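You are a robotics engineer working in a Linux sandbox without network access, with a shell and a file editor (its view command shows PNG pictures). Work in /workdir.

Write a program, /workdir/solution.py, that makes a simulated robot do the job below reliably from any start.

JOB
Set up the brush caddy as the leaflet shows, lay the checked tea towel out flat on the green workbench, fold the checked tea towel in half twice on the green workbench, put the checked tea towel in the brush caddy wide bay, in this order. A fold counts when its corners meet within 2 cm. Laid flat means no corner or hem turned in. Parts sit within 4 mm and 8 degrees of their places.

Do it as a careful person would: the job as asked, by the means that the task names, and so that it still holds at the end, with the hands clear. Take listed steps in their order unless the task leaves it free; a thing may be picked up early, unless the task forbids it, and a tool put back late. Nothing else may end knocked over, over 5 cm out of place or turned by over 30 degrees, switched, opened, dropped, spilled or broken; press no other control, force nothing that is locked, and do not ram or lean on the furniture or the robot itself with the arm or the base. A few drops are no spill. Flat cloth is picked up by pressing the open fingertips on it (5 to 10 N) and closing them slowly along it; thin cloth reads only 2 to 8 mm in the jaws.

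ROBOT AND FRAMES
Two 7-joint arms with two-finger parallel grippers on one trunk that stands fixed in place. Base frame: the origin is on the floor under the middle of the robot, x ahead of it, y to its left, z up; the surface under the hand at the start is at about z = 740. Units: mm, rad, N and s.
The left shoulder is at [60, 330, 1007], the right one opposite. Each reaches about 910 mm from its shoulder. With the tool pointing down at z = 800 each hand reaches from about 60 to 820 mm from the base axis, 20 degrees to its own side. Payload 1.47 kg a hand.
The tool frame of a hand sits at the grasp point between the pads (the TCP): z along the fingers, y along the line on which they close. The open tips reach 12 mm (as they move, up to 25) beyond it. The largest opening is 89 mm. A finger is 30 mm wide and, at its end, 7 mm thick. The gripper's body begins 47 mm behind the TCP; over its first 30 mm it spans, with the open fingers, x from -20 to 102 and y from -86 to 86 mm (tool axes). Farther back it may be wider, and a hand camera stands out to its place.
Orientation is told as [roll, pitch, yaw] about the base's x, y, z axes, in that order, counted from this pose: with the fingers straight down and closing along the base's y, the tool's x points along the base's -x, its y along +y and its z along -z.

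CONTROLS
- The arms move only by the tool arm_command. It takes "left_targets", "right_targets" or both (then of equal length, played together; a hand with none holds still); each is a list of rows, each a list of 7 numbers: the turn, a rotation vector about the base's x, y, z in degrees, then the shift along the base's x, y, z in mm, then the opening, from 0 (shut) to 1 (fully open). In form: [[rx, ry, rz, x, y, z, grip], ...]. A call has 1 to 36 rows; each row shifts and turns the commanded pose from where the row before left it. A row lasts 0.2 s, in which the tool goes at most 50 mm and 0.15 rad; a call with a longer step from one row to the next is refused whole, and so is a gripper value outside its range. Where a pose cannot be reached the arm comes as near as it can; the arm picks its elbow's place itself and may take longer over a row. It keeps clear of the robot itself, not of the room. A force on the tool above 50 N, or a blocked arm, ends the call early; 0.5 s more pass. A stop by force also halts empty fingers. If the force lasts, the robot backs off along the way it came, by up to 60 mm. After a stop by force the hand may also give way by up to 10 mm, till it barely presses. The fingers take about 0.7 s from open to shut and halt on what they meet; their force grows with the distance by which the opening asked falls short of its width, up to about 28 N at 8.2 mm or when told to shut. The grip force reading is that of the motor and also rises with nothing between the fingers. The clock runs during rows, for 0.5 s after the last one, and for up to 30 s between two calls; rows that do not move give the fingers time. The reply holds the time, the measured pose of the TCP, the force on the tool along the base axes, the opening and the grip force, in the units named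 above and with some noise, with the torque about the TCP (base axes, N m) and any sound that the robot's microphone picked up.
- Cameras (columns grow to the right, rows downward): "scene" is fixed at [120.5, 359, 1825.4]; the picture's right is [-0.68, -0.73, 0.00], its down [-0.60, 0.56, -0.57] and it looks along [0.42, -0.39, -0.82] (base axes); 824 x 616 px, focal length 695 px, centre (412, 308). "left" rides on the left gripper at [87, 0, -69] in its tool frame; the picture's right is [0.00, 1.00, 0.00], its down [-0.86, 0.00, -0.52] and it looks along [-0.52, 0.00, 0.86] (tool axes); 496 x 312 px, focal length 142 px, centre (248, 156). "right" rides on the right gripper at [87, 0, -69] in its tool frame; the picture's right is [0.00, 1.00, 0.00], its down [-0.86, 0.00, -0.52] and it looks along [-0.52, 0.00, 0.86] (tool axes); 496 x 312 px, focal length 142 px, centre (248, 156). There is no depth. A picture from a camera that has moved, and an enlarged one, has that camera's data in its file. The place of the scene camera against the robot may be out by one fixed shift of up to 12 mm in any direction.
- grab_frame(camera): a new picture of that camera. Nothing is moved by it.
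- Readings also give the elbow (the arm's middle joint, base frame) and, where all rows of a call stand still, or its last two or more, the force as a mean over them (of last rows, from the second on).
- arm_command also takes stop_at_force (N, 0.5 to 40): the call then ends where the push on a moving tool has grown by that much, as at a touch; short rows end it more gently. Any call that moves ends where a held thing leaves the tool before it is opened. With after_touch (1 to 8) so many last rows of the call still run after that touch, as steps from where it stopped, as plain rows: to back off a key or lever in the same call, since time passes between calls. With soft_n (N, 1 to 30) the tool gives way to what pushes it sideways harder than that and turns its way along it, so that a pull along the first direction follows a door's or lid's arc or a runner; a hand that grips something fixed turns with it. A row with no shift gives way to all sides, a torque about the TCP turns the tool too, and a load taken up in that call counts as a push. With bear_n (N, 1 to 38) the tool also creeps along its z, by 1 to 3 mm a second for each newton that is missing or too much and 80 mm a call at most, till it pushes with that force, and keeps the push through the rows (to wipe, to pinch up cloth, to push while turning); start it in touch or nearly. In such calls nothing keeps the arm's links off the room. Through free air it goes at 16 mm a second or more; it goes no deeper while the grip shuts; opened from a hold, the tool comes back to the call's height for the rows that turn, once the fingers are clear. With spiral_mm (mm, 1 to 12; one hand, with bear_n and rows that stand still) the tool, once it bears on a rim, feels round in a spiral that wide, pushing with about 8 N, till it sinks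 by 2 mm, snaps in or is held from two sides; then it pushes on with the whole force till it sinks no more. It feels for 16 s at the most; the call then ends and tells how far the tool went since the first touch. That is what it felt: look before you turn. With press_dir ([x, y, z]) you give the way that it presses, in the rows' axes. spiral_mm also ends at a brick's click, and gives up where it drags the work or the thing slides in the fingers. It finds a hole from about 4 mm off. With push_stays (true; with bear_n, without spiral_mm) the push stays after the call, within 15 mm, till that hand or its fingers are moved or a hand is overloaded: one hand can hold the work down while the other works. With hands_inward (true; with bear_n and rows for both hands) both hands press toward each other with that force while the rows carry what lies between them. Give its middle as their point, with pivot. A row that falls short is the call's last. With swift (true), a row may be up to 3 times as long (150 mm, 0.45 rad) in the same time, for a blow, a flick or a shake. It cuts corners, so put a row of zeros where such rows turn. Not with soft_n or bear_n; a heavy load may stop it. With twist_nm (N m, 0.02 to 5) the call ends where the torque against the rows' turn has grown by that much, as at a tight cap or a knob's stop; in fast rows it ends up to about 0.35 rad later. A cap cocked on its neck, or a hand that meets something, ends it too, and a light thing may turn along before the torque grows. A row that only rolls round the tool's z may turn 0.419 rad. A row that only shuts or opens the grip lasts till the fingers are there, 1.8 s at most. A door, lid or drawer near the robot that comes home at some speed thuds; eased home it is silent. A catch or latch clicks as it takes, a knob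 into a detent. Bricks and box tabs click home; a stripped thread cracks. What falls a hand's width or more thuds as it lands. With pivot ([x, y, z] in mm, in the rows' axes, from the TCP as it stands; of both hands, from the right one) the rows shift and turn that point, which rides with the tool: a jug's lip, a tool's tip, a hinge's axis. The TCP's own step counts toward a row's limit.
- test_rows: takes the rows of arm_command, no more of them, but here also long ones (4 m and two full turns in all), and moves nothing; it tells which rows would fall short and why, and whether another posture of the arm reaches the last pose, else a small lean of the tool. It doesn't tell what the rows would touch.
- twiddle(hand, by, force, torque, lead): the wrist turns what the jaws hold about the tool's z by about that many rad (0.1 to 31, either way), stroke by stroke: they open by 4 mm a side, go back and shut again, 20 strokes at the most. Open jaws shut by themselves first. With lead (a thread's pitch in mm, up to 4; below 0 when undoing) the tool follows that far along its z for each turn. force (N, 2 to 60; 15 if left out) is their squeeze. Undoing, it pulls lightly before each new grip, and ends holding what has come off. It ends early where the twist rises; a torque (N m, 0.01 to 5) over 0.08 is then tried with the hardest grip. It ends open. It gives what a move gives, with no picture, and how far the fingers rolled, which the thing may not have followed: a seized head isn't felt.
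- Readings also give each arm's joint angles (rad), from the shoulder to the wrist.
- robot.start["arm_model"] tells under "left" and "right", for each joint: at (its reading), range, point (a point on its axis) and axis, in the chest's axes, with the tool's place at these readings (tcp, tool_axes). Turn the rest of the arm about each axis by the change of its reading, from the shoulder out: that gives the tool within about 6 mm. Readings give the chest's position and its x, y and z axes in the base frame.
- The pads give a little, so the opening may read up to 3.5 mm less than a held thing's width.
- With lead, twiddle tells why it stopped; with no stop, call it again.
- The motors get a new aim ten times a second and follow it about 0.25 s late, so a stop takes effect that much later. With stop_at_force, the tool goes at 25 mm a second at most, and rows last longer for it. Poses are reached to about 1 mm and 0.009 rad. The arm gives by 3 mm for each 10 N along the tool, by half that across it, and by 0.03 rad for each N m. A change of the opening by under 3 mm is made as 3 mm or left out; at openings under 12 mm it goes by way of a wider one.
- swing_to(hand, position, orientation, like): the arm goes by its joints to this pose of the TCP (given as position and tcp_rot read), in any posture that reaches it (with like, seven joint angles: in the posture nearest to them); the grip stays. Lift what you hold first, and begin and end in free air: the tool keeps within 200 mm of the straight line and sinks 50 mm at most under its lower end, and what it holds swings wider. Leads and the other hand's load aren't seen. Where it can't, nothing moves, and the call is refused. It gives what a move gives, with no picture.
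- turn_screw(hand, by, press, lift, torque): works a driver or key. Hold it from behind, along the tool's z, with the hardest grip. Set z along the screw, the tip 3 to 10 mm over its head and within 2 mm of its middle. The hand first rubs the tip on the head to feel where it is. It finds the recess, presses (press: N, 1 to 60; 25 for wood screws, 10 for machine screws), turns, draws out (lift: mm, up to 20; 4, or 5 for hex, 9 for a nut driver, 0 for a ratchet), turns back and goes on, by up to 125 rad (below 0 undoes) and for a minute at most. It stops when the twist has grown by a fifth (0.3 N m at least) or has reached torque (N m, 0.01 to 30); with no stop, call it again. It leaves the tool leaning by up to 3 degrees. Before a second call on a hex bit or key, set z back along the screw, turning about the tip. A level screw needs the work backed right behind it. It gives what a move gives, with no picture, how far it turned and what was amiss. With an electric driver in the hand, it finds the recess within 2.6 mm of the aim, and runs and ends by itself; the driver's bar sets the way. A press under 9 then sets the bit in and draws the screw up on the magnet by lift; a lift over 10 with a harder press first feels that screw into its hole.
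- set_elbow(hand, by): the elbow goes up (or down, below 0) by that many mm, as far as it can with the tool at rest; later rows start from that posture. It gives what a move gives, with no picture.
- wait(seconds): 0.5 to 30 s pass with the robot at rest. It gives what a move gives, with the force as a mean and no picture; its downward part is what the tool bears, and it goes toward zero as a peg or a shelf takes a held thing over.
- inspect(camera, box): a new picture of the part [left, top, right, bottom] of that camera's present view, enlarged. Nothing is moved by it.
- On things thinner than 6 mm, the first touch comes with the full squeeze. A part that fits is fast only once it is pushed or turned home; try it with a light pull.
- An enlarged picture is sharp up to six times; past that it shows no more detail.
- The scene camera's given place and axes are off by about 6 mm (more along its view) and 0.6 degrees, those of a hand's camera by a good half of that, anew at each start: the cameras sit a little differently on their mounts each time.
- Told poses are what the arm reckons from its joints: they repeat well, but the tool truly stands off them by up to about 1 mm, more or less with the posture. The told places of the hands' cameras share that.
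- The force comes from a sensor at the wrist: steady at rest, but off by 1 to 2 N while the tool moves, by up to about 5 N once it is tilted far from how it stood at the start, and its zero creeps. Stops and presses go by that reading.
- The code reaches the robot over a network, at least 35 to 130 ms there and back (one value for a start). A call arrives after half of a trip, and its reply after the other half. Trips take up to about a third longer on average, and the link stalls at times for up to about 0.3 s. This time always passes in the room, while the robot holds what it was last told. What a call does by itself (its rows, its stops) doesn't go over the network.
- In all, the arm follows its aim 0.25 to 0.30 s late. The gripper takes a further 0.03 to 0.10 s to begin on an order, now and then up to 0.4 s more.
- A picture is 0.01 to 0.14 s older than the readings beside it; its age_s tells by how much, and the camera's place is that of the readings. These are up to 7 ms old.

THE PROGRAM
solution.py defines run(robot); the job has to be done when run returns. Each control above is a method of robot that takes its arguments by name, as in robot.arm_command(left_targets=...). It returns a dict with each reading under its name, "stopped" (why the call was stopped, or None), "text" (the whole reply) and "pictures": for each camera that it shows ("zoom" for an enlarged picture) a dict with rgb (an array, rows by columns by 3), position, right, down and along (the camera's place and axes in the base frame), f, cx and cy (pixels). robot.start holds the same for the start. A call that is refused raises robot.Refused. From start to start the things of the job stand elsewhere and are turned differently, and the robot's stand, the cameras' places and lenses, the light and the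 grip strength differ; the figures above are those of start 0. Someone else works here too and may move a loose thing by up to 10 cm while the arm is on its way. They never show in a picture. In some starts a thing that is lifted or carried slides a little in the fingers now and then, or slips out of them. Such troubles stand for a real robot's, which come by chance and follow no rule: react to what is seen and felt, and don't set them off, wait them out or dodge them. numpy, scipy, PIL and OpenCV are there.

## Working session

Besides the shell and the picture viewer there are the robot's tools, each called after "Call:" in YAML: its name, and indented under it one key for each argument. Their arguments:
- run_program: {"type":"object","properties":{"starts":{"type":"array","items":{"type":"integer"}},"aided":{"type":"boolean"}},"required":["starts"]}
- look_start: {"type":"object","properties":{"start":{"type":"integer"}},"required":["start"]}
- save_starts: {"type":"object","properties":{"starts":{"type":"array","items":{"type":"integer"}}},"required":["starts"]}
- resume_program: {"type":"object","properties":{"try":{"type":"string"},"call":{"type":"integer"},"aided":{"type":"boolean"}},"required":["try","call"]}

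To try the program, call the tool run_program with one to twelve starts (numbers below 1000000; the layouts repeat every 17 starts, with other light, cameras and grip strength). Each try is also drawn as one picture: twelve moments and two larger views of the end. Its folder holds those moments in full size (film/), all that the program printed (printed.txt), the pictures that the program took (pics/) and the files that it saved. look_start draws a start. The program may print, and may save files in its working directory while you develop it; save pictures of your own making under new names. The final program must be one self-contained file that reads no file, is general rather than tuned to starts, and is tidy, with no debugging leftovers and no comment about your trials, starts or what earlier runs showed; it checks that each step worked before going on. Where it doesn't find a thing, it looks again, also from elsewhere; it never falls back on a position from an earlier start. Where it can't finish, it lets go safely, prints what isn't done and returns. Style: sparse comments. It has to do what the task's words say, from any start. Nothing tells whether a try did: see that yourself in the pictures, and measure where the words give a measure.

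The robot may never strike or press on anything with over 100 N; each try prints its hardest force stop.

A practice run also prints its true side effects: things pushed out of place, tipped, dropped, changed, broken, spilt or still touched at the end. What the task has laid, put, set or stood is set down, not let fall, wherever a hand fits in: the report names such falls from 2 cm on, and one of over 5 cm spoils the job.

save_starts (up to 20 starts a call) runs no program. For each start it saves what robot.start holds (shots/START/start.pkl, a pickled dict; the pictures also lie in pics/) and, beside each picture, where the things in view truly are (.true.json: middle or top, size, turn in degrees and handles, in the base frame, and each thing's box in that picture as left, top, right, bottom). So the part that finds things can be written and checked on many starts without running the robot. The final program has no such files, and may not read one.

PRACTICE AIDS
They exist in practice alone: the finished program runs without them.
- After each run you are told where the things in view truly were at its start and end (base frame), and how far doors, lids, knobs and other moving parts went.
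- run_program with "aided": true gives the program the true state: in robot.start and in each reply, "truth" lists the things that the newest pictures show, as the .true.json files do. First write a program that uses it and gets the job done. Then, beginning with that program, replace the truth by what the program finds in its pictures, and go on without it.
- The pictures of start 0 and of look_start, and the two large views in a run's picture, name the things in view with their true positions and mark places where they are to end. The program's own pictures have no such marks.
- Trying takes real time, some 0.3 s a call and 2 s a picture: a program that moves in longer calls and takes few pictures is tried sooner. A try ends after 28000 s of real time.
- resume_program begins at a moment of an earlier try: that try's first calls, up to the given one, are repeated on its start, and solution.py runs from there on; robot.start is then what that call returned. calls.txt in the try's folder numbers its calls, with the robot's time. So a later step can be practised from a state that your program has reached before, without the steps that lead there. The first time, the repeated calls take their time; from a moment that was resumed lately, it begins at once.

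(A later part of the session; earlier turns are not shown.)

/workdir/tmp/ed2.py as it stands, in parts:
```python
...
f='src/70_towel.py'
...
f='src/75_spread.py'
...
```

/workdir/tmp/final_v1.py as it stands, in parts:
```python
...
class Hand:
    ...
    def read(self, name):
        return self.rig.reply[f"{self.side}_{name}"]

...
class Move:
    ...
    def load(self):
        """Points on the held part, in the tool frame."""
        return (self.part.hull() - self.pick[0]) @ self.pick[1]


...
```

Call:
run_program:
  starts: [123,124,125,126,127,128,129,130,131,132,133,134]
  aided: false

```text
start 123: the program ran to its end; ended at 5119 s after 2981 calls; force stops 0; side effects: none; picture: runs/103_start123/film.png
truly, at the start (base frame, mm): brush caddy middle [385.0, -44.0, 760.0], turned -87.0 degrees; caddy handle middle [638.0, -51.0, 791.0], turned -91.0 degrees; red tube middle [553.0, 78.0, 783.0], turned -91.0 degrees; red stencil brush middle [606.0, 27.0, 811.0], turned -91.0 degrees; paste stick middle [567.0, -82.0, 787.0], turned 87.0 degrees; yellow tube middle [552.0, 28.0, 783.0], turned -91.0 degrees; yellow stencil brush middle [608.0, 127.0, 811.0], turned -91.0 degrees; paste stick middle [598.0, -132.0, 787.0], turned -86.0 degrees; blue tube middle [652.0, 114.0, 783.0], turned -35.0 degrees; blue stencil brush middle [607.0, 77.0, 811.0], turned -91.0 degrees; paste stick middle [546.0, -270.0, 781.0], turned -51.0 degrees; checked tea towel middle [530.0, -431.0, 764.0], its own corners [[520.0, -323.0, 741.0], [489.0, -437.0, 741.0], [532.0, -535.0, 741.0], [507.0, -369.0, 771.0]], 16% lying open; green workbench top [648.0, -248.0, 740.0], turned -90.0 degrees; brush caddy wide bay top [383.0, 11.0,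 748.0], turned -87.0 degrees; brush board middle [592.0, 2.0, 758.0], turned -91.0 degrees; small yellow t-shirt middle [519.0, 487.0, 772.0], its own corners (two of the hem, then the upper outer ends) [[428.0, 457.0, 746.0], [515.0, 448.0, 742.0], [594.0, 416.0, 743.0], [487.0, 582.0, 741.0]], the middle of its top edge [608.0, 533.0, 747.0], 23% lying open
truly, at the end (base frame, mm): brush caddy middle [391.0, -45.0, 760.0], turned -86.0 degrees; caddy handle middle [395.0, -91.0, 793.0], turned -176.0 degrees; red tube middle [457.0, -116.0, 785.0], turned 44.0 degrees; red stencil brush middle [457.0, -117.0, 827.0], turned -75.0 degrees; paste stick middle [341.0, -173.0, 789.0], turned 59.0 degrees; yellow tube middle [397.0, -120.0, 785.0], turned -15.0 degrees; yellow stencil brush middle [397.0, -121.0, 827.0], turned -139.0 degrees; paste stick middle [460.0, -166.0, 789.0], turned -160.0 degrees; blue tube middle [337.0, -125.0, 785.0], turned -96.0 degrees; blue stencil brush middle [338.0, -125.0, 827.0], turned -137.0 degrees; paste stick middle [400.0, -171.0, 789.0], turned -126.0 degrees; checked tea towel middle [510.0, -378.0, 748.0], its own corners [[337.0, -427.0, 753.0], [584.0, -568.0, 745.0], [465.0, -321.0, 741.0], [460.0, -274.0, 744.0]], 56% lying open; green workbench top [648.0, -248.0, 740.0], turned -90.0 degrees; brush caddy wide bay top [388.0, 10.0, 748.0], turned -86.0 degrees; small yellow t-shirt middle [519.0, 487.0, 772.0], its own corners (two of the hem, then the upper outer ends) [[428.0, 457.0, 746.0], [515.0, 448.0, 742.0], [594.0, 416.0, 743.0], [487.0, 582.0, 741.0]], the middle of its top edge [608.0, 533.0, 747.0], 23% lying open
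Looking again: the paste stick slipped out.
Beginning again with the towel: the corners of the second fold do not meet.
Beginning again with the towel: the corners of the second fold do not meet.
Beginning again with the towel: the corners of the second fold do not meet.
Beginning again with the towel: the corners of the second fold do not meet.
Beginning again with the towel: the corners of the second fold do not meet.
Not done: the towel does not lie flat; the towel is not folded and put in the caddy.

start 124: the program ran to its end; ended at 2254 s after 1304 calls; force stops 0; side effects: none; picture: runs/103_start124/film.png
truly, at the start (base frame, mm): brush caddy middle [375.0, -221.0, 760.0], turned -86.0 degrees; caddy handle middle [631.0, -273.0, 791.0], turned -89.0 degrees; red tube middle [646.0, -4.0, 754.0], turned 152.0 degrees; red stencil brush middle [596.0, -197.0, 811.0], turned -89.0 degrees; paste stick middle [553.0, -250.0, 787.0], turned -89.0 degrees; yellow tube middle [542.0, -197.0, 783.0], turned -89.0 degrees; yellow stencil brush middle [595.0, -97.0, 811.0], turned -89.0 degrees; paste stick middle [598.0, -298.0, 787.0], turned 150.0 degrees; blue tube middle [541.0, -97.0, 783.0], turned -89.0 degrees; blue stencil brush middle [596.0, -147.0, 811.0], turned -89.0 degrees; paste stick middle [576.0, -416.0, 781.0], turned 14.0 degrees; checked tea towel middle [465.0, -587.0, 763.0], its own corners [[423.0, -467.0, 741.0], [415.0, -575.0, 741.0], [473.0, -690.0, 741.0], [453.0, -535.0, 774.0]], 19% lying open; green workbench top [648.0, -448.0, 740.0], turned -90.0 degrees; brush caddy wide bay top [371.0, -166.0, 748.0], turned -86.0 degrees; brush board middle [582.0, -222.0, 758.0], turned -89.0 degrees;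 small yellow t-shirt middle [519.0, 287.0, 772.0], its own corners (two of the hem, then the upper outer ends) [[428.0, 257.0, 746.0], [515.0, 249.0, 742.0], [593.0, 216.0, 743.0], [487.0, 382.0, 741.0]], the middle of its top edge [608.0, 333.0, 747.0], 23% lying open
truly, at the end (base frame, mm): brush caddy middle [375.0, -221.0, 760.0], turned -86.0 degrees; caddy handle middle [377.0, -266.0, 793.0], turned -176.0 degrees; red tube middle [440.0, -292.0, 785.0], turned -10.0 degrees; red stencil brush middle [441.0, -293.0, 827.0], turned -104.0 degrees; paste stick middle [324.0, -350.0, 789.0], turned -164.0 degrees; yellow tube middle [380.0, -297.0, 785.0], turned 114.0 degrees; yellow stencil brush middle [379.0, -297.0, 827.0], turned -119.0 degrees; paste stick middle [442.0, -340.0, 789.0], turned 85.0 degrees; blue tube middle [320.0, -300.0, 785.0], turned 137.0 degrees; blue stencil brush middle [318.0, -300.0, 827.0], turned -104.0 degrees; paste stick middle [384.0, -346.0, 789.0], turned -46.0 degrees; checked tea towel middle [364.0, -164.0, 755.0], its own corners [[281.0, -238.0, 749.0], [287.0, -240.0, 751.0], [288.0, -220.0, 754.0], [305.0, -227.0, 756.0]], 25% lying open; green workbench top [648.0, -448.0, 740.0], turned -90.0 degrees; brush caddy wide bay top [371.0, -166.0, 748.0], turned -86.0 degrees; small yellow t-shirt middle [519.0, 287.0, 772.0], its own corners (two of the hem, then the upper outer ends) [[428.0, 257.0, 746.0], [515.0, 249.0, 742.0], [593.0, 216.0, 743.0], [487.0, 382.0, 741.0]], the middle of its top edge [608.0, 333.0, 747.0], 23% lying open
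Looking again: the paste stick slipped out.
Beginning again with the towel: the corners of the second fold do not meet.
Beginning again with the towel: the corners of the second fold do not meet.

start 125: the program ran to its end; ended at 1710 s after 964 calls; force stops 0; side effects: none; picture: runs/103_start125/film.png
truly, at the start (base frame, mm): brush caddy middle [344.0, -123.0, 760.0], turned -94.0 degrees; caddy handle middle [595.0, -183.0, 791.0], turned -87.0 degrees; red tube middle [500.0, -61.0, 783.0], turned -87.0 degrees; red stencil brush middle [557.0, -108.0, 811.0], turned -87.0 degrees; paste stick middle [505.0, -157.0, 787.0], turned -67.0 degrees; yellow tube middle [503.0, -111.0, 783.0], turned -87.0 degrees; yellow stencil brush middle [551.0, -8.0, 811.0], turned -87.0 degrees; paste stick middle [588.0, -4.0, 787.0], turned 82.0 degrees; blue tube middle [497.0, -11.0, 783.0], turned -87.0 degrees; blue stencil brush middle [554.0, -58.0, 811.0], turned -87.0 degrees; paste stick middle [496.0, -329.0, 781.0], turned -145.0 degrees; checked tea towel middle [468.0, -423.0, 764.0], its own corners [[427.0, -321.0, 741.0], [417.0, -426.0, 741.0], [457.0, -519.0, 741.0], [458.0, -352.0, 766.0]], 18% lying open; green workbench top [598.0, -348.0, 740.0], turned -90.0 degrees; brush caddy wide bay top [347.0, -68.0, 748.0], turned -94.0 degrees; brush board middle [544.0, -133.0, 758.0], turned -87.0 degrees; caddy leaflet middle [748.0, -299.0, 873.0], turned -84.0 degrees
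truly, at the end (base frame, mm): brush caddy middle [342.0, -124.0, 760.0], turned -95.0 degrees; caddy handle middle [338.0, -170.0, 793.0], turned 175.0 degrees; red tube middle [395.0, -205.0, 785.0], turned 47.0 degrees; red stencil brush middle [394.0, -205.0, 827.0], turned -103.0 degrees; paste stick middle [329.0, -250.0, 789.0], turned -158.0 degrees; yellow tube middle [335.0, -200.0, 785.0], turned -11.0 degrees; yellow stencil brush middle [336.0, -200.0, 827.0], turned -118.0 degrees; paste stick middle [272.0, -244.0, 789.0], turned 36.0 degrees; blue tube middle [276.0, -195.0, 785.0], turned -178.0 degrees; blue stencil brush middle [275.0, -195.0, 827.0], turned -103.0 degrees; paste stick middle [391.0, -254.0, 789.0], turned 139.0 degrees; checked tea towel middle [343.0, -68.0, 757.0], its own corners [[271.0, -137.0, 754.0], [269.0, -132.0, 761.0], [262.0, -127.0, 754.0], [268.0, -107.0, 760.0]], 22% lying open; green workbench top [598.0, -348.0, 740.0], turned -90.0 degrees; brush caddy wide bay top [346.0, -69.0, 748.0], turned -95.0 degrees; small yellow t-shirt middle [469.0, 387.0, 772.0], its own corners (two of the hem, then the upper outer ends) [[378.0, 357.0, 746.0], [465.0, 349.0, 742.0], [543.0, 316.0, 743.0], [437.0, 482.0, 741.0]], the middle of its top edge [558.0, 433.0, 747.0], 23% lying open
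Beginning again with the towel: the corners of the second fold do not meet.

start 126: the program ran to its end; ended at 5087 s after 3049 calls; force stops 0; side effects: none; picture: runs/103_start126/film.png
truly, at the start (base frame, mm): brush caddy middle [371.0, -101.0, 761.0], turned -92.0 degrees; caddy handle middle [633.0, -91.0, 791.0], turned -88.0 degrees; red tube middle [637.0, 95.0, 783.0], turned -5.0 degrees; red stencil brush middle [596.0, -16.0, 811.0], turned -88.0 degrees; paste stick middle [529.0, -87.0, 787.0], turned -86.0 degrees; yellow tube middle [542.0, -18.0, 783.0], turned -88.0 degrees; yellow stencil brush middle [592.0, 84.0, 811.0], turned -88.0 degrees; paste stick middle [597.0, -88.0, 787.0], turned 92.0 degrees; blue tube middle [538.0, 82.0, 783.0], turned -88.0 degrees; blue stencil brush middle [594.0, 34.0, 811.0], turned -88.0 degrees; paste stick middle [543.0, -276.0, 781.0], turned 168.0 degrees; checked tea towel middle [437.0, -358.0, 763.0], its own corners [[466.0, -254.0, 740.0], [409.0, -360.0, 741.0], [436.0, -458.0, 741.0], [380.0, -380.0, 753.0]], 16% lying open; green workbench top [648.0, -298.0, 740.0], turned -90.0 degrees; brush caddy wide bay top [373.0, -46.0, 749.0], turned -92.0 degrees; brush board middle [583.0, -41.0, 758.0], turned -88.0 degrees; small yellow t-shirt middle [519.0, 437.0, 772.0], its own corners (two of the hem, then the upper outer ends) [[428.0, 407.0, 746.0], [515.0, 399.0, 742.0], [593.0, 366.0, 743.0], [487.0, 532.0, 741.0]], the middle of its top edge [608.0, 483.0, 747.0], 23% lying open
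truly, at the end (base frame, mm): brush caddy middle [370.0, -99.0, 760.0], turned -92.0 degrees; caddy handle middle [367.0, -145.0, 793.0], turned 178.0 degrees; red tube middle [426.0, -177.0, 785.0], turned -47.0 degrees; red stencil brush middle [427.0, -174.0, 827.0], turned -103.0 degrees; paste stick middle [304.0, -220.0, 789.0], turned -116.0 degrees; yellow tube middle [366.0, -174.0, 785.0], turned 27.0 degrees; yellow stencil brush middle [366.0, -176.0, 827.0], turned -121.0 degrees; paste stick middle [424.0, -225.0, 789.0], turned 17.0 degrees; blue tube middle [306.0, -172.0, 785.0], turned 32.0 degrees; blue stencil brush middle [306.0, -170.0, 827.0], turned -133.0 degrees; paste stick middle [365.0, -224.0, 789.0], turned 92.0 degrees; checked tea towel middle [465.0, -378.0, 745.0], its own corners [[624.0, -517.0, 741.0], [337.0, -537.0, 753.0], [312.0, -252.0, 741.0], [595.0, -222.0, 750.0]], 88% lying open; green workbench top [648.0, -298.0, 740.0], turned -90.0 degrees; brush caddy wide bay top [372.0, -44.0, 748.0], turned -92.0 degrees; small yellow t-shirt middle [519.0, 437.0, 772.0], its own corners (two of the hem, then the upper outer ends) [[428.0, 407.0, 746.0], [515.0, 399.0, 742.0], [593.0, 366.0, 743.0], [487.0, 532.0, 741.0]], the middle of its top edge [608.0, 483.0, 747.0], 23% lying open
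Beginning again with the towel: the corners of the second fold do not meet.
Beginning again with the towel: the corners of the second fold do not meet.
Not done: the towel does not lie flat; the towel is not folded and put in the caddy.

start 127: the program ran to its end; ended at 969 s after 589 calls; force stops 0; side effects: none; picture: runs/103_start127/film.png
truly, at the start (base frame, mm): brush caddy middle [382.0, -82.0, 760.0], turned -86.0 degrees; caddy handle middle [631.0, -110.0, 791.0], turned -90.0 degrees; red tube middle [543.0, 17.0, 783.0], turned -90.0 degrees; red stencil brush middle [597.0, -33.0, 811.0], turned -90.0 degrees; paste stick middle [589.0, -85.0, 787.0], turned 156.0 degrees; yellow tube middle [543.0, -33.0, 783.0], turned -90.0 degrees; yellow stencil brush middle [597.0, 67.0, 811.0], turned -90.0 degrees; paste stick middle [553.0, -138.0, 787.0], turned -90.0 degrees; blue tube middle [703.0, 74.0, 754.0], turned -96.0 degrees; blue stencil brush middle [597.0, 17.0, 811.0], turned -90.0 degrees; paste stick middle [567.0, -261.0, 781.0], turned 5.0 degrees; checked tea towel middle [468.0, -439.0, 761.0], its own corners [[432.0, -319.0, 741.0], [421.0, -436.0, 741.0], [453.0, -550.0, 741.0], [480.0, -382.0, 742.0]], 20% lying open; green workbench top [648.0, -298.0, 740.0], turned -90.0 degrees; brush caddy wide bay top [379.0, -27.0, 748.0], turned -86.0 degrees; brush board middle [583.0, -58.0, 758.0], turned -90.0 degrees; small yellow t-shirt middle [519.0, 437.0, 772.0], its own corners (two of the hem, then the upper outer ends) [[428.0, 407.0, 746.0], [515.0, 399.0, 742.0], [593.0, 366.0, 743.0], [487.0, 532.0, 741.0]], the middle of its top edge [608.0, 483.0, 747.0], 23% lying open
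truly, at the end (base frame, mm): brush caddy middle [377.0, -84.0, 760.0], turned -88.0 degrees; caddy handle middle [379.0, -130.0, 793.0], turned -178.0 degrees; red tube middle [440.0, -158.0, 785.0], turned 135.0 degrees; red stencil brush middle [441.0, -157.0, 827.0], turned -92.0 degrees; paste stick middle [321.0, -212.0, 789.0], turned 83.0 degrees; yellow tube middle [380.0, -160.0, 785.0], turned -14.0 degrees; yellow stencil brush middle [381.0, -160.0, 827.0], turned -120.0 degrees; paste stick middle [444.0, -207.0, 789.0], turned -165.0 degrees; blue tube middle [320.0, -163.0, 785.0], turned -145.0 degrees; blue stencil brush middle [319.0, -163.0, 827.0], turned -105.0 degrees; paste stick middle [384.0, -210.0, 789.0], turned -86.0 degrees; checked tea towel middle [372.0, -26.0, 756.0], its own corners [[292.0, -87.0, 756.0], [303.0, -88.0, 755.0], [300.0, -93.0, 749.0], [299.0, -93.0, 753.0]], 22% lying open; green workbench top [648.0, -298.0, 740.0], turned -90.0 degrees; brush caddy wide bay top [375.0, -29.0, 748.0], turned -88.0 degrees; small yellow t-shirt middle [519.0, 437.0, 772.0], its own corners (two of the hem, then the upper outer ends) [[428.0, 407.0, 746.0], [515.0, 399.0, 742.0], [593.0, 366.0, 743.0], [487.0, 532.0, 741.0]], the middle of its top edge [608.0, 483.0, 747.0], 23% lying open

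start 128: the program ran to its end; ended at 5129 s after 2833 calls; force stops 0; side effects: none; picture: runs/103_start128/film.png
truly, at the start (base frame, mm): brush caddy middle [355.0, -79.0, 760.0], turned -90.0 degrees; caddy handle middle [583.0, -126.0, 791.0], turned -91.0 degrees; red tube middle [497.0, 2.0, 783.0], turned -91.0 degrees; red stencil brush middle [550.0, -49.0, 811.0], turned -91.0 degrees; paste stick middle [544.0, -93.0, 787.0], turned -36.0 degrees; yellow tube middle [659.0, 51.0, 754.0], turned 97.0 degrees; yellow stencil brush middle [552.0, 51.0, 811.0], turned -91.0 degrees; paste stick middle [516.0, -152.0, 787.0], turned -177.0 degrees; blue tube middle [498.0, 52.0, 783.0], turned -91.0 degrees; blue stencil brush middle [551.0, 1.0, 811.0], turned -91.0 degrees; paste stick middle [513.0, -305.0, 781.0], turned 42.0 degrees; checked tea towel middle [446.0, -494.0, 761.0], its own corners [[427.0, -380.0, 741.0], [399.0, -489.0, 741.0], [426.0, -610.0, 741.0], [469.0, -442.0, 744.0]], 21% lying open; green workbench top [598.0, -348.0, 740.0], turned -90.0 degrees; brush caddy wide bay top [354.0, -24.0, 748.0], turned -90.0 degrees; small yellow t-shirt middle [469.0, 387.0, 772.0], its own corners (two of the hem, then the upper outer ends) [[378.0, 357.0, 746.0], [465.0, 349.0, 742.0], [543.0, 316.0, 743.0], [437.0, 482.0, 741.0]], the middle of its top edge [558.0, 433.0, 747.0], 23% lying open; brush board middle [536.0, -74.0, 758.0], turned -91.0 degrees
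truly, at the end (base frame, mm): brush caddy middle [352.0, -78.0, 760.0], turned -90.0 degrees; caddy handle middle [352.0, -124.0, 793.0], turned 180.0 degrees; red tube middle [412.0, -154.0, 785.0], turned 44.0 degrees; red stencil brush middle [411.0, -154.0, 827.0], turned -91.0 degrees; paste stick middle [291.0, -203.0, 789.0], turned -96.0 degrees; yellow tube middle [351.0, -154.0, 785.0], turned 157.0 degrees; yellow stencil brush middle [352.0, -154.0, 827.0], turned -121.0 degrees; paste stick middle [412.0, -201.0, 789.0], turned 94.0 degrees; blue tube middle [291.0, -153.0, 785.0], turned 178.0 degrees; blue stencil brush middle [291.0, -154.0, 827.0], turned -106.0 degrees; paste stick middle [353.0, -202.0, 789.0], turned -33.0 degrees; checked tea towel middle [453.0, -392.0, 744.0], its own corners [[569.0, -247.0, 743.0], [332.0, -239.0, 741.0], [306.0, -544.0, 742.0], [557.0, -533.0, 741.0]], 84% lying open; green workbench top [598.0, -348.0, 740.0], turned -90.0 degrees; brush caddy wide bay top [352.0, -23.0, 748.0], turned -90.0 degrees; small yellow t-shirt middle [469.0, 387.0, 772.0], its own corners (two of the hem, then the upper outer ends) [[378.0, 357.0, 746.0], [465.0, 349.0, 742.0], [543.0, 316.0, 743.0], [437.0, 482.0, 741.0]], the middle of its top edge [558.0, 433.0, 747.0], 23% lying open
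Beginning again with the towel: the corners of the second fold do not meet.
Looking again: the towel slipped out.
Beginning again with the towel: the corners of the second fold do not meet.
Beginning again with the towel: the corners of the second fold do not meet.
Beginning again with the towel: the corners of the second fold do not meet.
Not done: the towel does not lie flat; the towel is not folded and put in the caddy.

start 129: the program ran to its end; ended at 4813 s after 2696 calls; force stops 0; side effects: none; picture: runs/103_start129/film.png
truly, at the start (base frame, mm): brush caddy middle [330.0, -152.0, 760.0], turned -88.0 degrees; caddy handle middle [581.0, -210.0, 791.0], turned -90.0 degrees; red tube middle [540.0, -183.0, 783.0], turned -33.0 degrees; red stencil brush middle [547.0, -133.0, 811.0], turned -90.0 degrees; paste stick middle [586.0, -17.0, 787.0], turned 156.0 degrees; yellow tube middle [652.0, -35.0, 754.0], turned 95.0 degrees; yellow stencil brush middle [547.0, -33.0, 811.0], turned -90.0 degrees; paste stick middle [503.0, -238.0, 787.0], turned -90.0 degrees; blue tube middle [493.0, -33.0, 783.0], turned -90.0 degrees; blue stencil brush middle [547.0, -83.0, 811.0], turned -90.0 degrees; paste stick middle [517.0, -416.0, 781.0], turned 28.0 degrees; checked tea towel middle [475.0, -541.0, 763.0], its own corners [[434.0, -424.0, 741.0], [423.0, -546.0, 741.0], [454.0, -649.0, 743.0], [475.0, -495.0, 777.0]], 21% lying open; green workbench top [598.0, -398.0, 740.0], turned -90.0 degrees; brush caddy wide bay top [327.0, -97.0, 748.0], turned -88.0 degrees; brush board middle [533.0, -158.0, 758.0], turned -90.0 degrees; small yellow t-shirt middle [469.0, 337.0, 772.0], its own corners (two of the hem, then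 the upper outer ends) [[378.0, 307.0, 746.0], [465.0, 299.0, 742.0], [543.0, 266.0, 743.0], [437.0, 432.0, 741.0]], the middle of its top edge [558.0, 383.0, 747.0], 23% lying open
truly, at the end (base frame, mm): brush caddy middle [327.0, -150.0, 760.0], turned -88.0 degrees; caddy handle middle [328.0, -196.0, 793.0], turned -178.0 degrees; red tube middle [390.0, -223.0, 785.0], turned 128.0 degrees; red stencil brush middle [388.0, -223.0, 827.0], turned -88.0 degrees; paste stick middle [272.0, -277.0, 789.0], turned 111.0 degrees; yellow tube middle [329.0, -225.0, 785.0], turned 125.0 degrees; yellow stencil brush middle [328.0, -226.0, 827.0], turned -120.0 degrees; paste stick middle [391.0, -272.0, 789.0], turned -163.0 degrees; blue tube middle [269.0, -227.0, 785.0], turned 14.0 degrees; blue stencil brush middle [269.0, -229.0, 827.0], turned -120.0 degrees; paste stick middle [331.0, -274.0, 789.0], turned -33.0 degrees; checked tea towel middle [312.0, -93.0, 755.0], its own corners [[260.0, -173.0, 762.0], [236.0, -158.0, 760.0], [238.0, -166.0, 754.0], [243.0, -165.0, 749.0]], 24% lying open; green workbench top [598.0, -398.0, 740.0], turned -90.0 degrees; brush caddy wide bay top [325.0, -95.0, 748.0], turned -88.0 degrees; small yellow t-shirt middle [469.0, 337.0, 772.0], its own corners (two of the hem, then the upper outer ends) [[378.0, 307.0, 746.0], [465.0, 299.0, 742.0], [543.0, 266.0, 743.0], [437.0, 432.0, 741.0]], the middle of its top edge [558.0, 383.0, 747.0], 23% lying open
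Beginning again with the towel: the corners of the first fold do not meet.
Looking again: the towel is out of reach.
Beginning again with the towel: the corners of the second fold do not meet.
Beginning again with the towel: the corners of the second fold do not meet.

start 130: the program ran to its end; ended at 1088 s after 672 calls; force stops 0; side effects: none; picture: runs/103_start130/film.png
truly, at the start (base frame, mm): brush caddy middle [396.0, -109.0, 760.0], turned -88.0 degrees; caddy handle middle [634.0, -102.0, 791.0], turned -89.0 degrees; red tube middle [544.0, 23.0, 783.0], turned -89.0 degrees; red stencil brush middle [599.0, -26.0, 811.0], turned -89.0 degrees; paste stick middle [687.0, 77.0, 752.0], turned -89.0 degrees; yellow tube middle [598.0, -85.0, 783.0], turned -102.0 degrees; yellow stencil brush middle [598.0, 74.0, 811.0], turned -89.0 degrees; paste stick middle [565.0, -179.0, 787.0], turned 67.0 degrees; blue tube middle [638.0, 23.0, 783.0], turned 175.0 degrees; blue stencil brush middle [598.0, 24.0, 811.0], turned -89.0 degrees; paste stick middle [574.0, -300.0, 781.0], turned 4.0 degrees; checked tea towel middle [485.0, -482.0, 761.0], its own corners [[488.0, -373.0, 741.0], [442.0, -456.0, 741.0], [450.0, -579.0, 742.0], [487.0, -431.0, 774.0]], 20% lying open; green workbench top [648.0, -298.0, 740.0], turned -90.0 degrees; brush caddy wide bay top [393.0, -54.0, 748.0], turned -88.0 degrees; small yellow t-shirt middle [519.0, 437.0, 772.0], its own corners (two of the hem, then the upper outer ends) [[428.0, 407.0, 746.0], [515.0, 399.0, 742.0], [593.0, 366.0, 743.0], [487.0, 532.0, 741.0]], the middle of its top edge [608.0, 483.0, 747.0], 23% lying open; brush board middle [586.0, -51.0, 758.0], turned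 -89.0 degrees
truly, at the end (base frame, mm): brush caddy middle [394.0, -107.0, 760.0], turned -87.0 degrees; caddy handle middle [396.0, -153.0, 793.0], turned -177.0 degrees; red tube middle [457.0, -180.0, 785.0], turned 124.0 degrees; red stencil brush middle [457.0, -179.0, 827.0], turned -89.0 degrees; paste stick middle [461.0, -229.0, 789.0], turned 108.0 degrees; yellow tube middle [398.0, -183.0, 785.0], turned -163.0 degrees; yellow stencil brush middle [398.0, -184.0, 827.0], turned -121.0 degrees; paste stick middle [399.0, -231.0, 789.0], turned -22.0 degrees; blue tube middle [338.0, -186.0, 785.0], turned 100.0 degrees; blue stencil brush middle [338.0, -185.0, 827.0], turned -136.0 degrees; paste stick middle [341.0, -236.0, 789.0], turned -71.0 degrees; checked tea towel middle [380.0, -50.0, 756.0], its own corners [[322.0, -128.0, 749.0], [316.0, -120.0, 753.0], [304.0, -121.0, 749.0], [310.0, -123.0, 756.0]], 24% lying open; green workbench top [648.0, -298.0, 740.0], turned -90.0 degrees; brush caddy wide bay top [392.0, -52.0, 748.0], turned -87.0 degrees; small yellow t-shirt middle [519.0, 437.0, 772.0], its own corners (two of the hem, then the upper outer ends) [[428.0, 407.0, 746.0], [515.0, 399.0, 742.0], [593.0, 366.0, 743.0], [487.0, 532.0, 741.0]], the middle of its top edge [608.0, 483.0, 747.0], 23% lying open
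Looking again: no paste stick is in sight and in reach.

start 131: the program ran to its end; ended at 874 s after 534 calls; force stops 0; side effects: none; picture: runs/103_start131/film.png
truly, at the start (base frame, mm): brush caddy middle [326.0, 20.0, 760.0], turned -90.0 degrees; caddy handle middle [574.0, -73.0, 791.0], turned -89.0 degrees; red tube middle [522.0, -38.0, 783.0], turned 165.0 degrees; red stencil brush middle [539.0, 3.0, 811.0], turned -89.0 degrees; paste stick middle [516.0, -97.0, 787.0], turned 75.0 degrees; yellow tube middle [577.0, 118.0, 783.0], turned 94.0 degrees; yellow stencil brush middle [538.0, 103.0, 811.0], turned -89.0 degrees; paste stick middle [539.0, -162.0, 787.0], turned 27.0 degrees; blue tube middle [514.0, 183.0, 754.0], turned 177.0 degrees; blue stencil brush middle [538.0, 53.0, 811.0], turned -89.0 degrees; paste stick middle [450.0, -208.0, 781.0], turned -74.0 degrees; checked tea towel middle [430.0, -387.0, 764.0], its own corners [[405.0, -275.0, 741.0], [386.0, -383.0, 741.0], [425.0, -487.0, 741.0], [416.0, -331.0, 779.0]], 18% lying open; green workbench top [598.0, -248.0, 740.0], turned -90.0 degrees; brush caddy wide bay top [326.0, 75.0, 748.0], turned -90.0 degrees; brush board middle [525.0, -22.0, 758.0], turned -89.0 degrees; small yellow t-shirt middle [469.0, 487.0, 772.0], its own corners (two of the hem, then the upper outer ends) [[378.0, 457.0, 746.0], [465.0, 448.0, 742.0], [544.0, 416.0, 743.0], [437.0, 582.0, 741.0]], the middle of its top edge [558.0, 533.0, 747.0], 23% lying open
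truly, at the end (base frame, mm): brush caddy middle [324.0, 17.0, 760.0], turned -90.0 degrees; caddy handle middle [323.0, -29.0, 793.0], turned 180.0 degrees; red tube middle [383.0, -59.0, 785.0], turned -151.0 degrees; red stencil brush middle [383.0, -59.0, 827.0], turned -104.0 degrees; paste stick middle [263.0, -107.0, 789.0], turned 45.0 degrees; yellow tube middle [324.0, -59.0, 785.0], turned 48.0 degrees; yellow stencil brush middle [322.0, -59.0, 827.0], turned -120.0 degrees; paste stick middle [384.0, -109.0, 789.0], turned -62.0 degrees; blue tube middle [263.0, -59.0, 785.0], turned 139.0 degrees; blue stencil brush middle [264.0, -60.0, 827.0], turned -104.0 degrees; paste stick middle [322.0, -108.0, 789.0], turned -89.0 degrees; checked tea towel middle [308.0, 72.0, 755.0], its own corners [[233.0, 5.0, 760.0], [247.0, 2.0, 756.0], [229.0, 19.0, 760.0], [231.0, 7.0, 753.0]], 23% lying open; green workbench top [598.0, -248.0, 740.0], turned -90.0 degrees; brush caddy wide bay top [324.0, 72.0, 748.0], turned -90.0 degrees; small yellow t-shirt middle [469.0, 487.0, 772.0], its own corners (two of the hem, then the upper outer ends) [[378.0, 457.0, 746.0], [465.0, 448.0, 742.0], [544.0, 416.0, 743.0], [437.0, 582.0, 741.0]], the middle of its top edge [558.0, 533.0, 747.0], 23% lying open

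start 132: the program ran to its end; ended at 5054 s after 3000 calls; force stops 0; side effects: none; picture: runs/103_start132/film.png
truly, at the start (base frame, mm): brush caddy middle [430.0, -126.0, 760.0], turned 87.0 degrees; caddy handle middle [681.0, -160.0, 791.0], turned -90.0 degrees; red tube middle [593.0, -33.0, 783.0], turned -90.0 degrees; red stencil brush middle [647.0, -83.0, 811.0], turned -90.0 degrees; paste stick middle [576.0, -111.0, 787.0], turned -172.0 degrees; yellow tube middle [647.0, -231.0, 783.0], turned -91.0 degrees; yellow stencil brush middle [647.0, 17.0, 811.0], turned -90.0 degrees; paste stick middle [581.0, -224.0, 787.0], turned 119.0 degrees; blue tube middle [593.0, 17.0, 783.0], turned -90.0 degrees; blue stencil brush middle [647.0, -33.0, 811.0], turned -90.0 degrees; paste stick middle [603.0, -383.0, 781.0], turned 27.0 degrees; checked tea towel middle [566.0, -444.0, 762.0], its own corners [[559.0, -327.0, 741.0], [524.0, -436.0, 741.0], [550.0, -545.0, 741.0], [552.0, -392.0, 774.0]], 18% lying open; green workbench top [698.0, -348.0, 740.0], turned -90.0 degrees; brush caddy wide bay top [427.0, -181.0, 748.0], turned 87.0 degrees; small yellow t-shirt middle [569.0, 387.0, 772.0], its own corners (two of the hem, then the upper outer ends) [[478.0, 357.0, 746.0], [565.0, 349.0, 742.0], [643.0, 316.0, 743.0], [537.0, 482.0, 741.0]], the middle of its top edge [658.0, 433.0, 747.0], 23% lying open; brush board middle [633.0, -108.0, 758.0], turned -90.0 degrees
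truly, at the end (base frame, mm): brush caddy middle [429.0, -125.0, 760.0], turned 88.0 degrees; caddy handle middle [432.0, -79.0, 793.0], turned 178.0 degrees; red tube middle [372.0, -47.0, 785.0], turned 46.0 degrees; red stencil brush middle [372.0, -47.0, 827.0], turned -58.0 degrees; paste stick middle [374.0, 1.0, 789.0], turned -126.0 degrees; yellow tube middle [432.0, -49.0, 785.0], turned -61.0 degrees; yellow stencil brush middle [432.0, -49.0, 827.0], turned -105.0 degrees; paste stick middle [494.0, -3.0, 789.0], turned 164.0 degrees; blue tube middle [493.0, -52.0, 785.0], turned 180.0 degrees; blue stencil brush middle [493.0, -50.0, 827.0], turned -74.0 degrees; paste stick middle [435.0, -1.0, 789.0], turned 102.0 degrees; checked tea towel middle [412.0, -183.0, 755.0], its own corners [[334.0, -245.0, 757.0], [331.0, -241.0, 752.0], [371.0, -263.0, 751.0], [331.0, -239.0, 761.0]], 23% lying open; green workbench top [698.0, -348.0, 740.0], turned -90.0 degrees; brush caddy wide bay top [427.0, -180.0, 748.0], turned 88.0 degrees; small yellow t-shirt middle [569.0, 387.0, 772.0], its own corners (two of the hem, then the upper outer ends) [[478.0, 357.0, 746.0], [565.0, 349.0, 742.0], [643.0, 316.0, 743.0], [537.0, 482.0, 741.0]], the middle of its top edge [658.0, 433.0, 747.0], 23% lying open
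Beginning again with the towel: the corners of the second fold do not meet.
Beginning again with the towel: the corners of the second fold do not meet.
Beginning again with the towel: the corners of the first fold do not meet.
Looking again: the towel is out of reach.
Beginning again with the towel: the corners of the first fold do not meet.
Beginning again with the towel: the corners of the second fold do not meet.

start 133: the program ran to its end; ended at 1115 s after 682 calls; force stops 0; side effects: none; picture: runs/103_start133/film.png
truly, at the start (base frame, mm): brush caddy middle [431.0, -206.0, 760.0], turned -87.0 degrees; caddy handle middle [689.0, -199.0, 791.0], turned -91.0 degrees; red tube middle [603.0, -70.0, 783.0], turned -91.0 degrees; red stencil brush middle [656.0, -121.0, 811.0], turned -91.0 degrees; paste stick middle [651.0, -292.0, 787.0], turned -180.0 degrees; yellow tube middle [602.0, -120.0, 783.0], turned -91.0 degrees; yellow stencil brush middle [658.0, -21.0, 811.0], turned -91.0 degrees; paste stick middle [610.0, -225.0, 787.0], turned -91.0 degrees; blue tube middle [604.0, -20.0, 783.0], turned -91.0 degrees; blue stencil brush middle [657.0, -71.0, 811.0], turned -91.0 degrees; paste stick middle [610.0, -337.0, 752.0], turned -175.0 degrees; checked tea towel middle [594.0, -505.0, 760.0], its own corners [[564.0, -395.0, 741.0], [547.0, -505.0, 741.0], [591.0, -603.0, 741.0], [581.0, -440.0, 764.0]], 19% lying open; green workbench top [698.0, -398.0, 740.0], turned -90.0 degrees; brush caddy wide bay top [428.0, -151.0, 748.0], turned -87.0 degrees; small yellow t-shirt middle [569.0, 337.0, 772.0], its own corners (two of the hem, then the upper outer ends) [[478.0, 307.0, 746.0], [565.0, 299.0, 742.0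], [643.0, 266.0, 743.0], [537.0, 432.0, 741.0]], the middle of its top edge [658.0, 383.0, 747.0], 23% lying open; brush board middle [642.0, -146.0, 758.0], turned -91.0 degrees
truly, at the end (base frame, mm): brush caddy middle [427.0, -205.0, 760.0], turned -88.0 degrees; caddy handle middle [428.0, -250.0, 793.0], turned -178.0 degrees; red tube middle [489.0, -278.0, 785.0], turned 87.0 degrees; red stencil brush middle [490.0, -278.0, 827.0], turned -92.0 degrees; paste stick middle [490.0, -326.0, 789.0], turned 119.0 degrees; yellow tube middle [429.0, -281.0, 785.0], turned 30.0 degrees; yellow stencil brush middle [429.0, -281.0, 827.0], turned -122.0 degrees; paste stick middle [431.0, -330.0, 789.0], turned 178.0 degrees; blue tube middle [369.0, -283.0, 785.0], turned 160.0 degrees; blue stencil brush middle [370.0, -281.0, 827.0], turned -92.0 degrees; paste stick middle [370.0, -331.0, 789.0], turned 71.0 degrees; checked tea towel middle [413.0, -151.0, 755.0], its own corners [[351.0, -223.0, 749.0], [348.0, -220.0, 750.0], [337.0, -229.0, 750.0], [349.0, -229.0, 753.0]], 24% lying open; green workbench top [698.0, -398.0, 740.0], turned -90.0 degrees; brush caddy wide bay top [425.0, -150.0, 748.0], turned -88.0 degrees; small yellow t-shirt middle [569.0, 337.0, 772.0], its own corners (two of the hem, then the upper outer ends) [[478.0, 307.0, 746.0], [565.0, 299.0, 742.0], [643.0, 266.0, 743.0], [537.0, 432.0, 741.0]], the middle of its top edge [658.0, 383.0, 747.0], 23% lying open

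start 134: the program ran to its end; ended at 3189 s after 2796 calls; force stops 0; side effects: none; picture: runs/103_start134/film.png
truly, at the start (base frame, mm): brush caddy middle [335.0, -107.0, 760.0], turned -85.0 degrees; caddy handle middle [581.0, -210.0, 791.0], turned -90.0 degrees; red tube middle [493.0, -83.0, 783.0], turned -90.0 degrees; red stencil brush middle [547.0, -133.0, 811.0], turned -90.0 degrees; paste stick middle [503.0, -186.0, 787.0], turned -90.0 degrees; yellow tube middle [493.0, -133.0, 783.0], turned -90.0 degrees; yellow stencil brush middle [547.0, -33.0, 811.0], turned -90.0 degrees; paste stick middle [526.0, -267.0, 787.0], turned -132.0 degrees; blue tube middle [493.0, -33.0, 783.0], turned -90.0 degrees; blue stencil brush middle [547.0, -83.0, 811.0], turned -90.0 degrees; paste stick middle [491.0, -461.0, 781.0], turned -45.0 degrees; checked tea towel middle [427.0, -458.0, 767.0], its own corners [[428.0, -340.0, 741.0], [414.0, -465.0, 741.0], [470.0, -546.0, 741.0], [354.0, -422.0, 743.0]], 19% lying open; green workbench top [598.0, -398.0, 740.0], turned -90.0 degrees; brush caddy wide bay top [330.0, -53.0, 748.0], turned -85.0 degrees; brush board middle [533.0, -158.0, 758.0], turned -90.0 degrees; small yellow t-shirt middle [469.0, 337.0, 772.0], its own corners (two of the hem, then the upper outer ends) [[378.0, 307.0, 746.0], [465.0, 299.0, 742.0], [543.0, 266.0, 743.0], [437.0, 432.0, 741.0]], the middle of its top edge [558.0, 383.0, 747.0], 23% lying open
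truly, at the end (base frame, mm): brush caddy middle [364.0, -92.0, 760.0], turned -93.0 degrees; caddy handle middle [578.0, -246.0, 791.0], turned -93.0 degrees; red tube middle [421.0, -171.0, 785.0], turned 41.0 degrees; red stencil brush middle [423.0, -168.0, 827.0], turned -80.0 degrees; paste stick middle [297.0, -215.0, 789.0], turned -174.0 degrees; yellow tube middle [310.0, -118.0, 764.0], turned 19.0 degrees; yellow stencil brush middle [297.0, -91.0, 768.0], turned -146.0 degrees; paste stick middle [359.0, -219.0, 789.0], turned 132.0 degrees; blue tube middle [300.0, -166.0, 785.0], turned 174.0 degrees; blue stencil brush middle [298.0, -166.0, 827.0], turned -113.0 degrees; paste stick middle [420.0, -218.0, 789.0], turned -94.0 degrees; checked tea towel middle [427.0, -458.0, 767.0], its own corners [[428.0, -340.0, 741.0], [414.0, -465.0, 741.0], [470.0, -546.0, 741.0], [354.0, -422.0, 743.0]], 19% lying open; green workbench top [598.0, -398.0, 740.0], turned -90.0 degrees; brush caddy wide bay top [367.0, -38.0, 748.0], turned -93.0 degrees; brush board middle [534.0, -154.0, 758.0], turned -93.0 degrees; caddy leaflet middle [754.0, -270.0, 873.0], turned -102.0 degrees
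Looking again: the handle does not go in.
Looking again: the handle does not go in.
Looking again: the handle does not go in.
Looking again: the handle does not go in.
Looking again: the handle does not go in.
Looking again: the handle does not go in.
Looking again: the handle does not go in.
Looking again: the handle does not go in.
Looking again: the handle does not go in.
Looking again: the handle does not go in.
Not done: the caddy lacks handle; the towel is neither folded nor in the caddy.
```

```bash
cd /workdir; d=runs/103_start126; sed -n 1500,1530p $d/calls.txt | cut -c1-170; ls $d/pics | wc -l; ls $d/pics | sed -n 400,412p; grep -n "def panorama" -A16 src/40_vantage.py; grep -n "class View" -A22 src/05_view.py; cat $d/pics/$(ls $d/pics | grep json | sed -n 200p) | cut -c1-600
```

```text
1500 2508.6 s arm_command
1501 2510.5 s arm_command
1502 2511.3 s arm_command
1503 2512.4 s arm_command
1504 2514.4 s arm_command
1505 2519.8 s arm_command
1506 2521.1 s arm_command
1507 2523.3 s arm_command
1508 2526.1 s arm_command
1509 2526.8 s arm_command
1510 2530.2 s arm_command
1511 2530.3 s inspect
1512 2530.4 s inspect
1513 2530.4 s inspect
1514 2530.5 s inspect
1515 2533.7 s arm_command
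1516 2535.3 s arm_command
1517 2537.1 s arm_command
1518 2539.1 s arm_command
1519 2541.3 s arm_command
1520 2542.2 s set_elbow
1521 2543.0 s arm_command
1522 2544.6 s swing_to
1523 2545.6 s arm_command
1524 2547.5 s arm_command
1525 2552.9 s arm_command
1526 2554.1 s arm_command
1527 2556.0 s arm_command
1528 2558.9 s arm_command
1529 2559.7 s arm_command
1530 2561.9 s arm_command
1176
1851_zoom.png
1852_zoom.json
1852_zoom.png
1853_zoom.json
1853_zoom.png
1868_zoom.json
1868_zoom.png
1869_zoom.json
1869_zoom.png
1870_zoom.json
1870_zoom.png
1871_zoom.json
1871_zoom.png
20:def panorama(hand):
21-    """Four pictures that cover what the fingers leave free."""
22-    return [hand.picture([u, v, u + 149, v + 94]) for u in (100, 247) for v in (0, 90)]
23-
24-
25-def eye_at(eye, R):
26-    return np.asarray(eye, float) - R @ CAMERA, R
27-
28-
29-def look_down(hand, target, distance, yaw, slant=0):
30-    """Takes the camera over the target, slanted as little from the given slant as its reach needs."""
31-    axis = at(-perp(direction(hand.bearing(target))), 0)
32-    for angle in sorted(range(-30, 55, 6), key=lambda a: abs(a - slant)):
33-        lean = turn(axis, angle)
34-        p, R = eye_at(target + lean @ UP * distance, lean @ tool(yaw, -10))
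35-        p[2] = max(p[2], CRUISE)
36-        if hand.reaches(p, R):
18:class View:
19-    """A picture with the geometry of its camera."""
20-
21-    def __init__(self, data, lens=None):
22-        self.rgb = np.ascontiguousarray(data["rgb"])
23-        self.smooth = cv2.GaussianBlur(np.float32(self.rgb), (0, 0), 0.8)
24-        self.level = cv2.blur(self.smooth, (9, 9)) + 8
25-        self.height, self.width = self.rgb.shape[:2]
26-        self.f, self.centre = float(data["f"]), np.array([data["cx"], data["cy"]], float) - 0.5
27-        u, _, vt = np.linalg.svd(np.array([data["right"], data["down"], data["along"]], float).T)
28-        self.told = np.array(data["position"], float), u @ vt
29-        self.lens = lens or Lens()
30-        self.maps, self.hidden = {}, None
31-
32-    @property
33-    def eye(self):
34-        return self.told[0] + self.told[1] @ self.lens.error[3:]
35-
36-    @property
37-    def axes(self):
38-        return self.told[1] @ cv2.Rodrigues(self.lens.error[:3])[0]
39-
40-    def project(self, points):
{"position": [434.7, -446.2, 1189.9], "right": [-0.0015, -1.0, -0.0041], "down": [-0.9504, 0.0002, 0.3109], "along": [-0.3109, 0.0043, -0.9504], "f": 469.9, "cx": 492.0, "cy": 219.1, "age_s": 0.02}
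```

View /workdir/runs/103_start134/film.png

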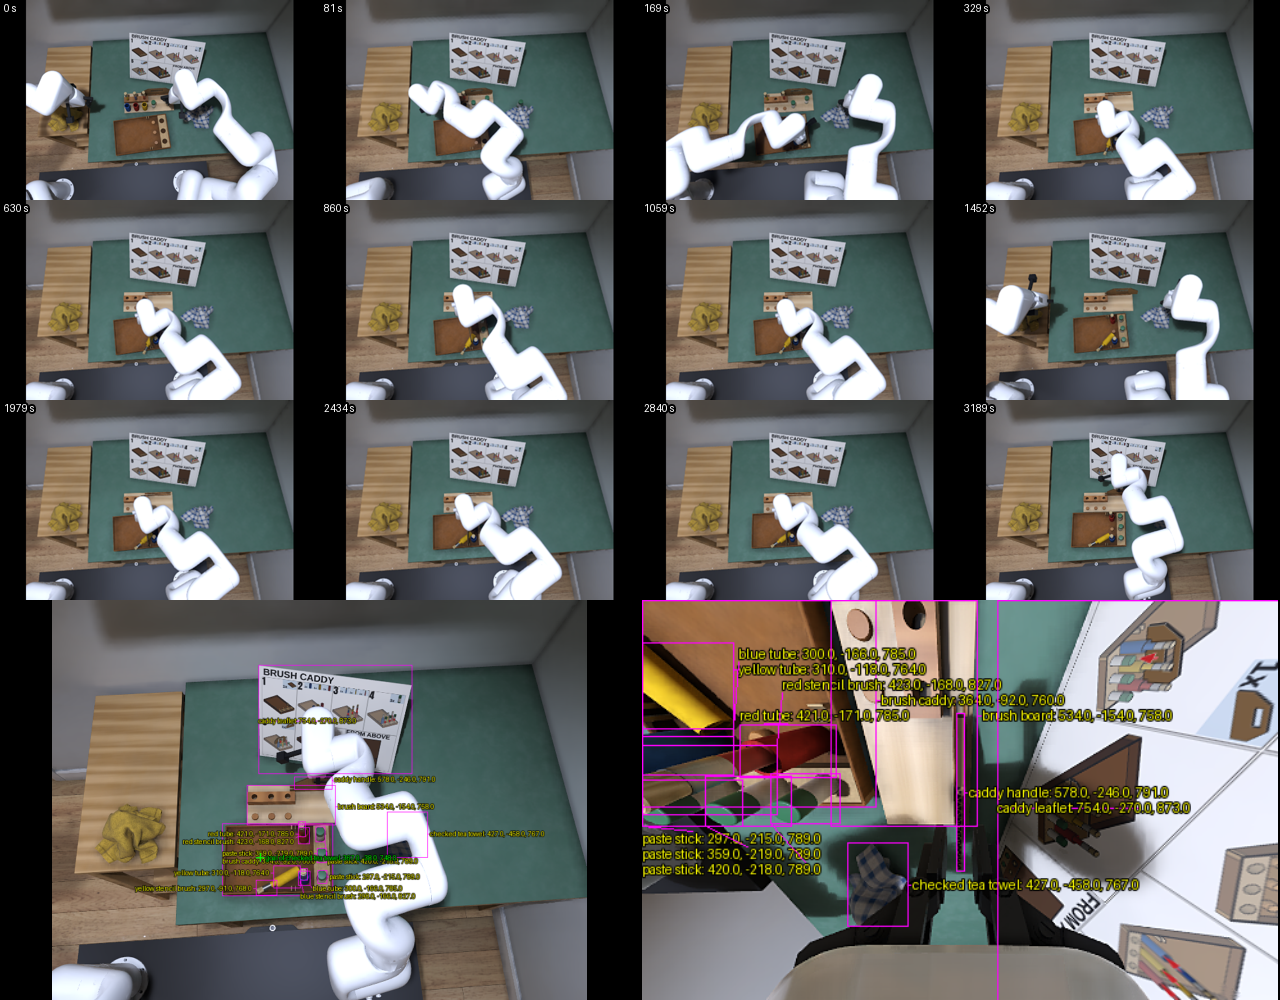

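```bash
cd /workdir && cat > tmp/u1.py <<'E'
import sys,glob,json,cv2,numpy as np,pickle
g={}; exec(compile(open('/workdir/tmp/final_v1.py').read(),'s','exec'),g)
s=int(sys.argv[1]); d=f'runs/103_start{s}'; n=s%17
front=300 if n in(13,14) else 251 if n in(0,4,5,7,8,11) else 202
C=[l.split() for l in open(d+'/calls.txt') if l[0].isdigit()]
F={int(f.split('/')[-1].split('_')[0]):f for f in glob.glob(d+'/pics/*_zoom.json')}
ks=sorted(F); out=[]; i=0; ims=[]; T={int(c[0]):float(c[1]) for c in C}
while i+3<len(ks):
    if ks[i+3]==ks[i]+3:
        D=[json.load(open(F[k])) for k in ks[i:i+4]]; t=T.get(ks[i],0)
        if D[0]['position']==D[3]['position'] and t>400 and 1070<D[0]['position'][2]<1200:
            for x,k in zip(D,ks[i:i+4]): x['rgb']=cv2.imread(F[k].replace('json','png'))[...,::-1]
            p=g['Plan']([g['View'](x) for x in D],(front-10,-640),(front+440,-170),742.)
            try: c=g['Cloth'](p,p.xy[...,0]>front+4)
            except Exception: i+=4; continue
            if c.found:
                second=D[0]['position'][1]>-300 
                out.append('%d:%s%.2f'%(t,'h' if second else '',c.share))
                if not second:
                    im=cv2.resize(np.uint8(p.rgb[...,::-1]),(150,144),interpolation=cv2.INTER_AREA); cv2.putText(im,'%d %.2f'%(t,c.share),(2,12),0,.42,(0,255,255),1); ims.append(im)
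            i+=4; continue
    i+=1
print(s,' '.join(out))
ims+=[ims[0]*0]*(-len(ims)%13)
cv2.imwrite(f'tmp/u_{s}.png',np.vstack([np.hstack(ims[k:k+13]) for k in range(0,len(ims),13)]))
E
(timeout 100 python3 tmp/u1.py 126 & timeout 100 python3 tmp/u1.py 128; wait)
```

```text
128 1114:0.27 2723:0.27 3221:0.94 4031:0.26 4404:0.31
126 2438:0.28 2746:0.88 2985:0.27 3462:0.97 3697:0.96 4312:0.88 4951:0.98
```

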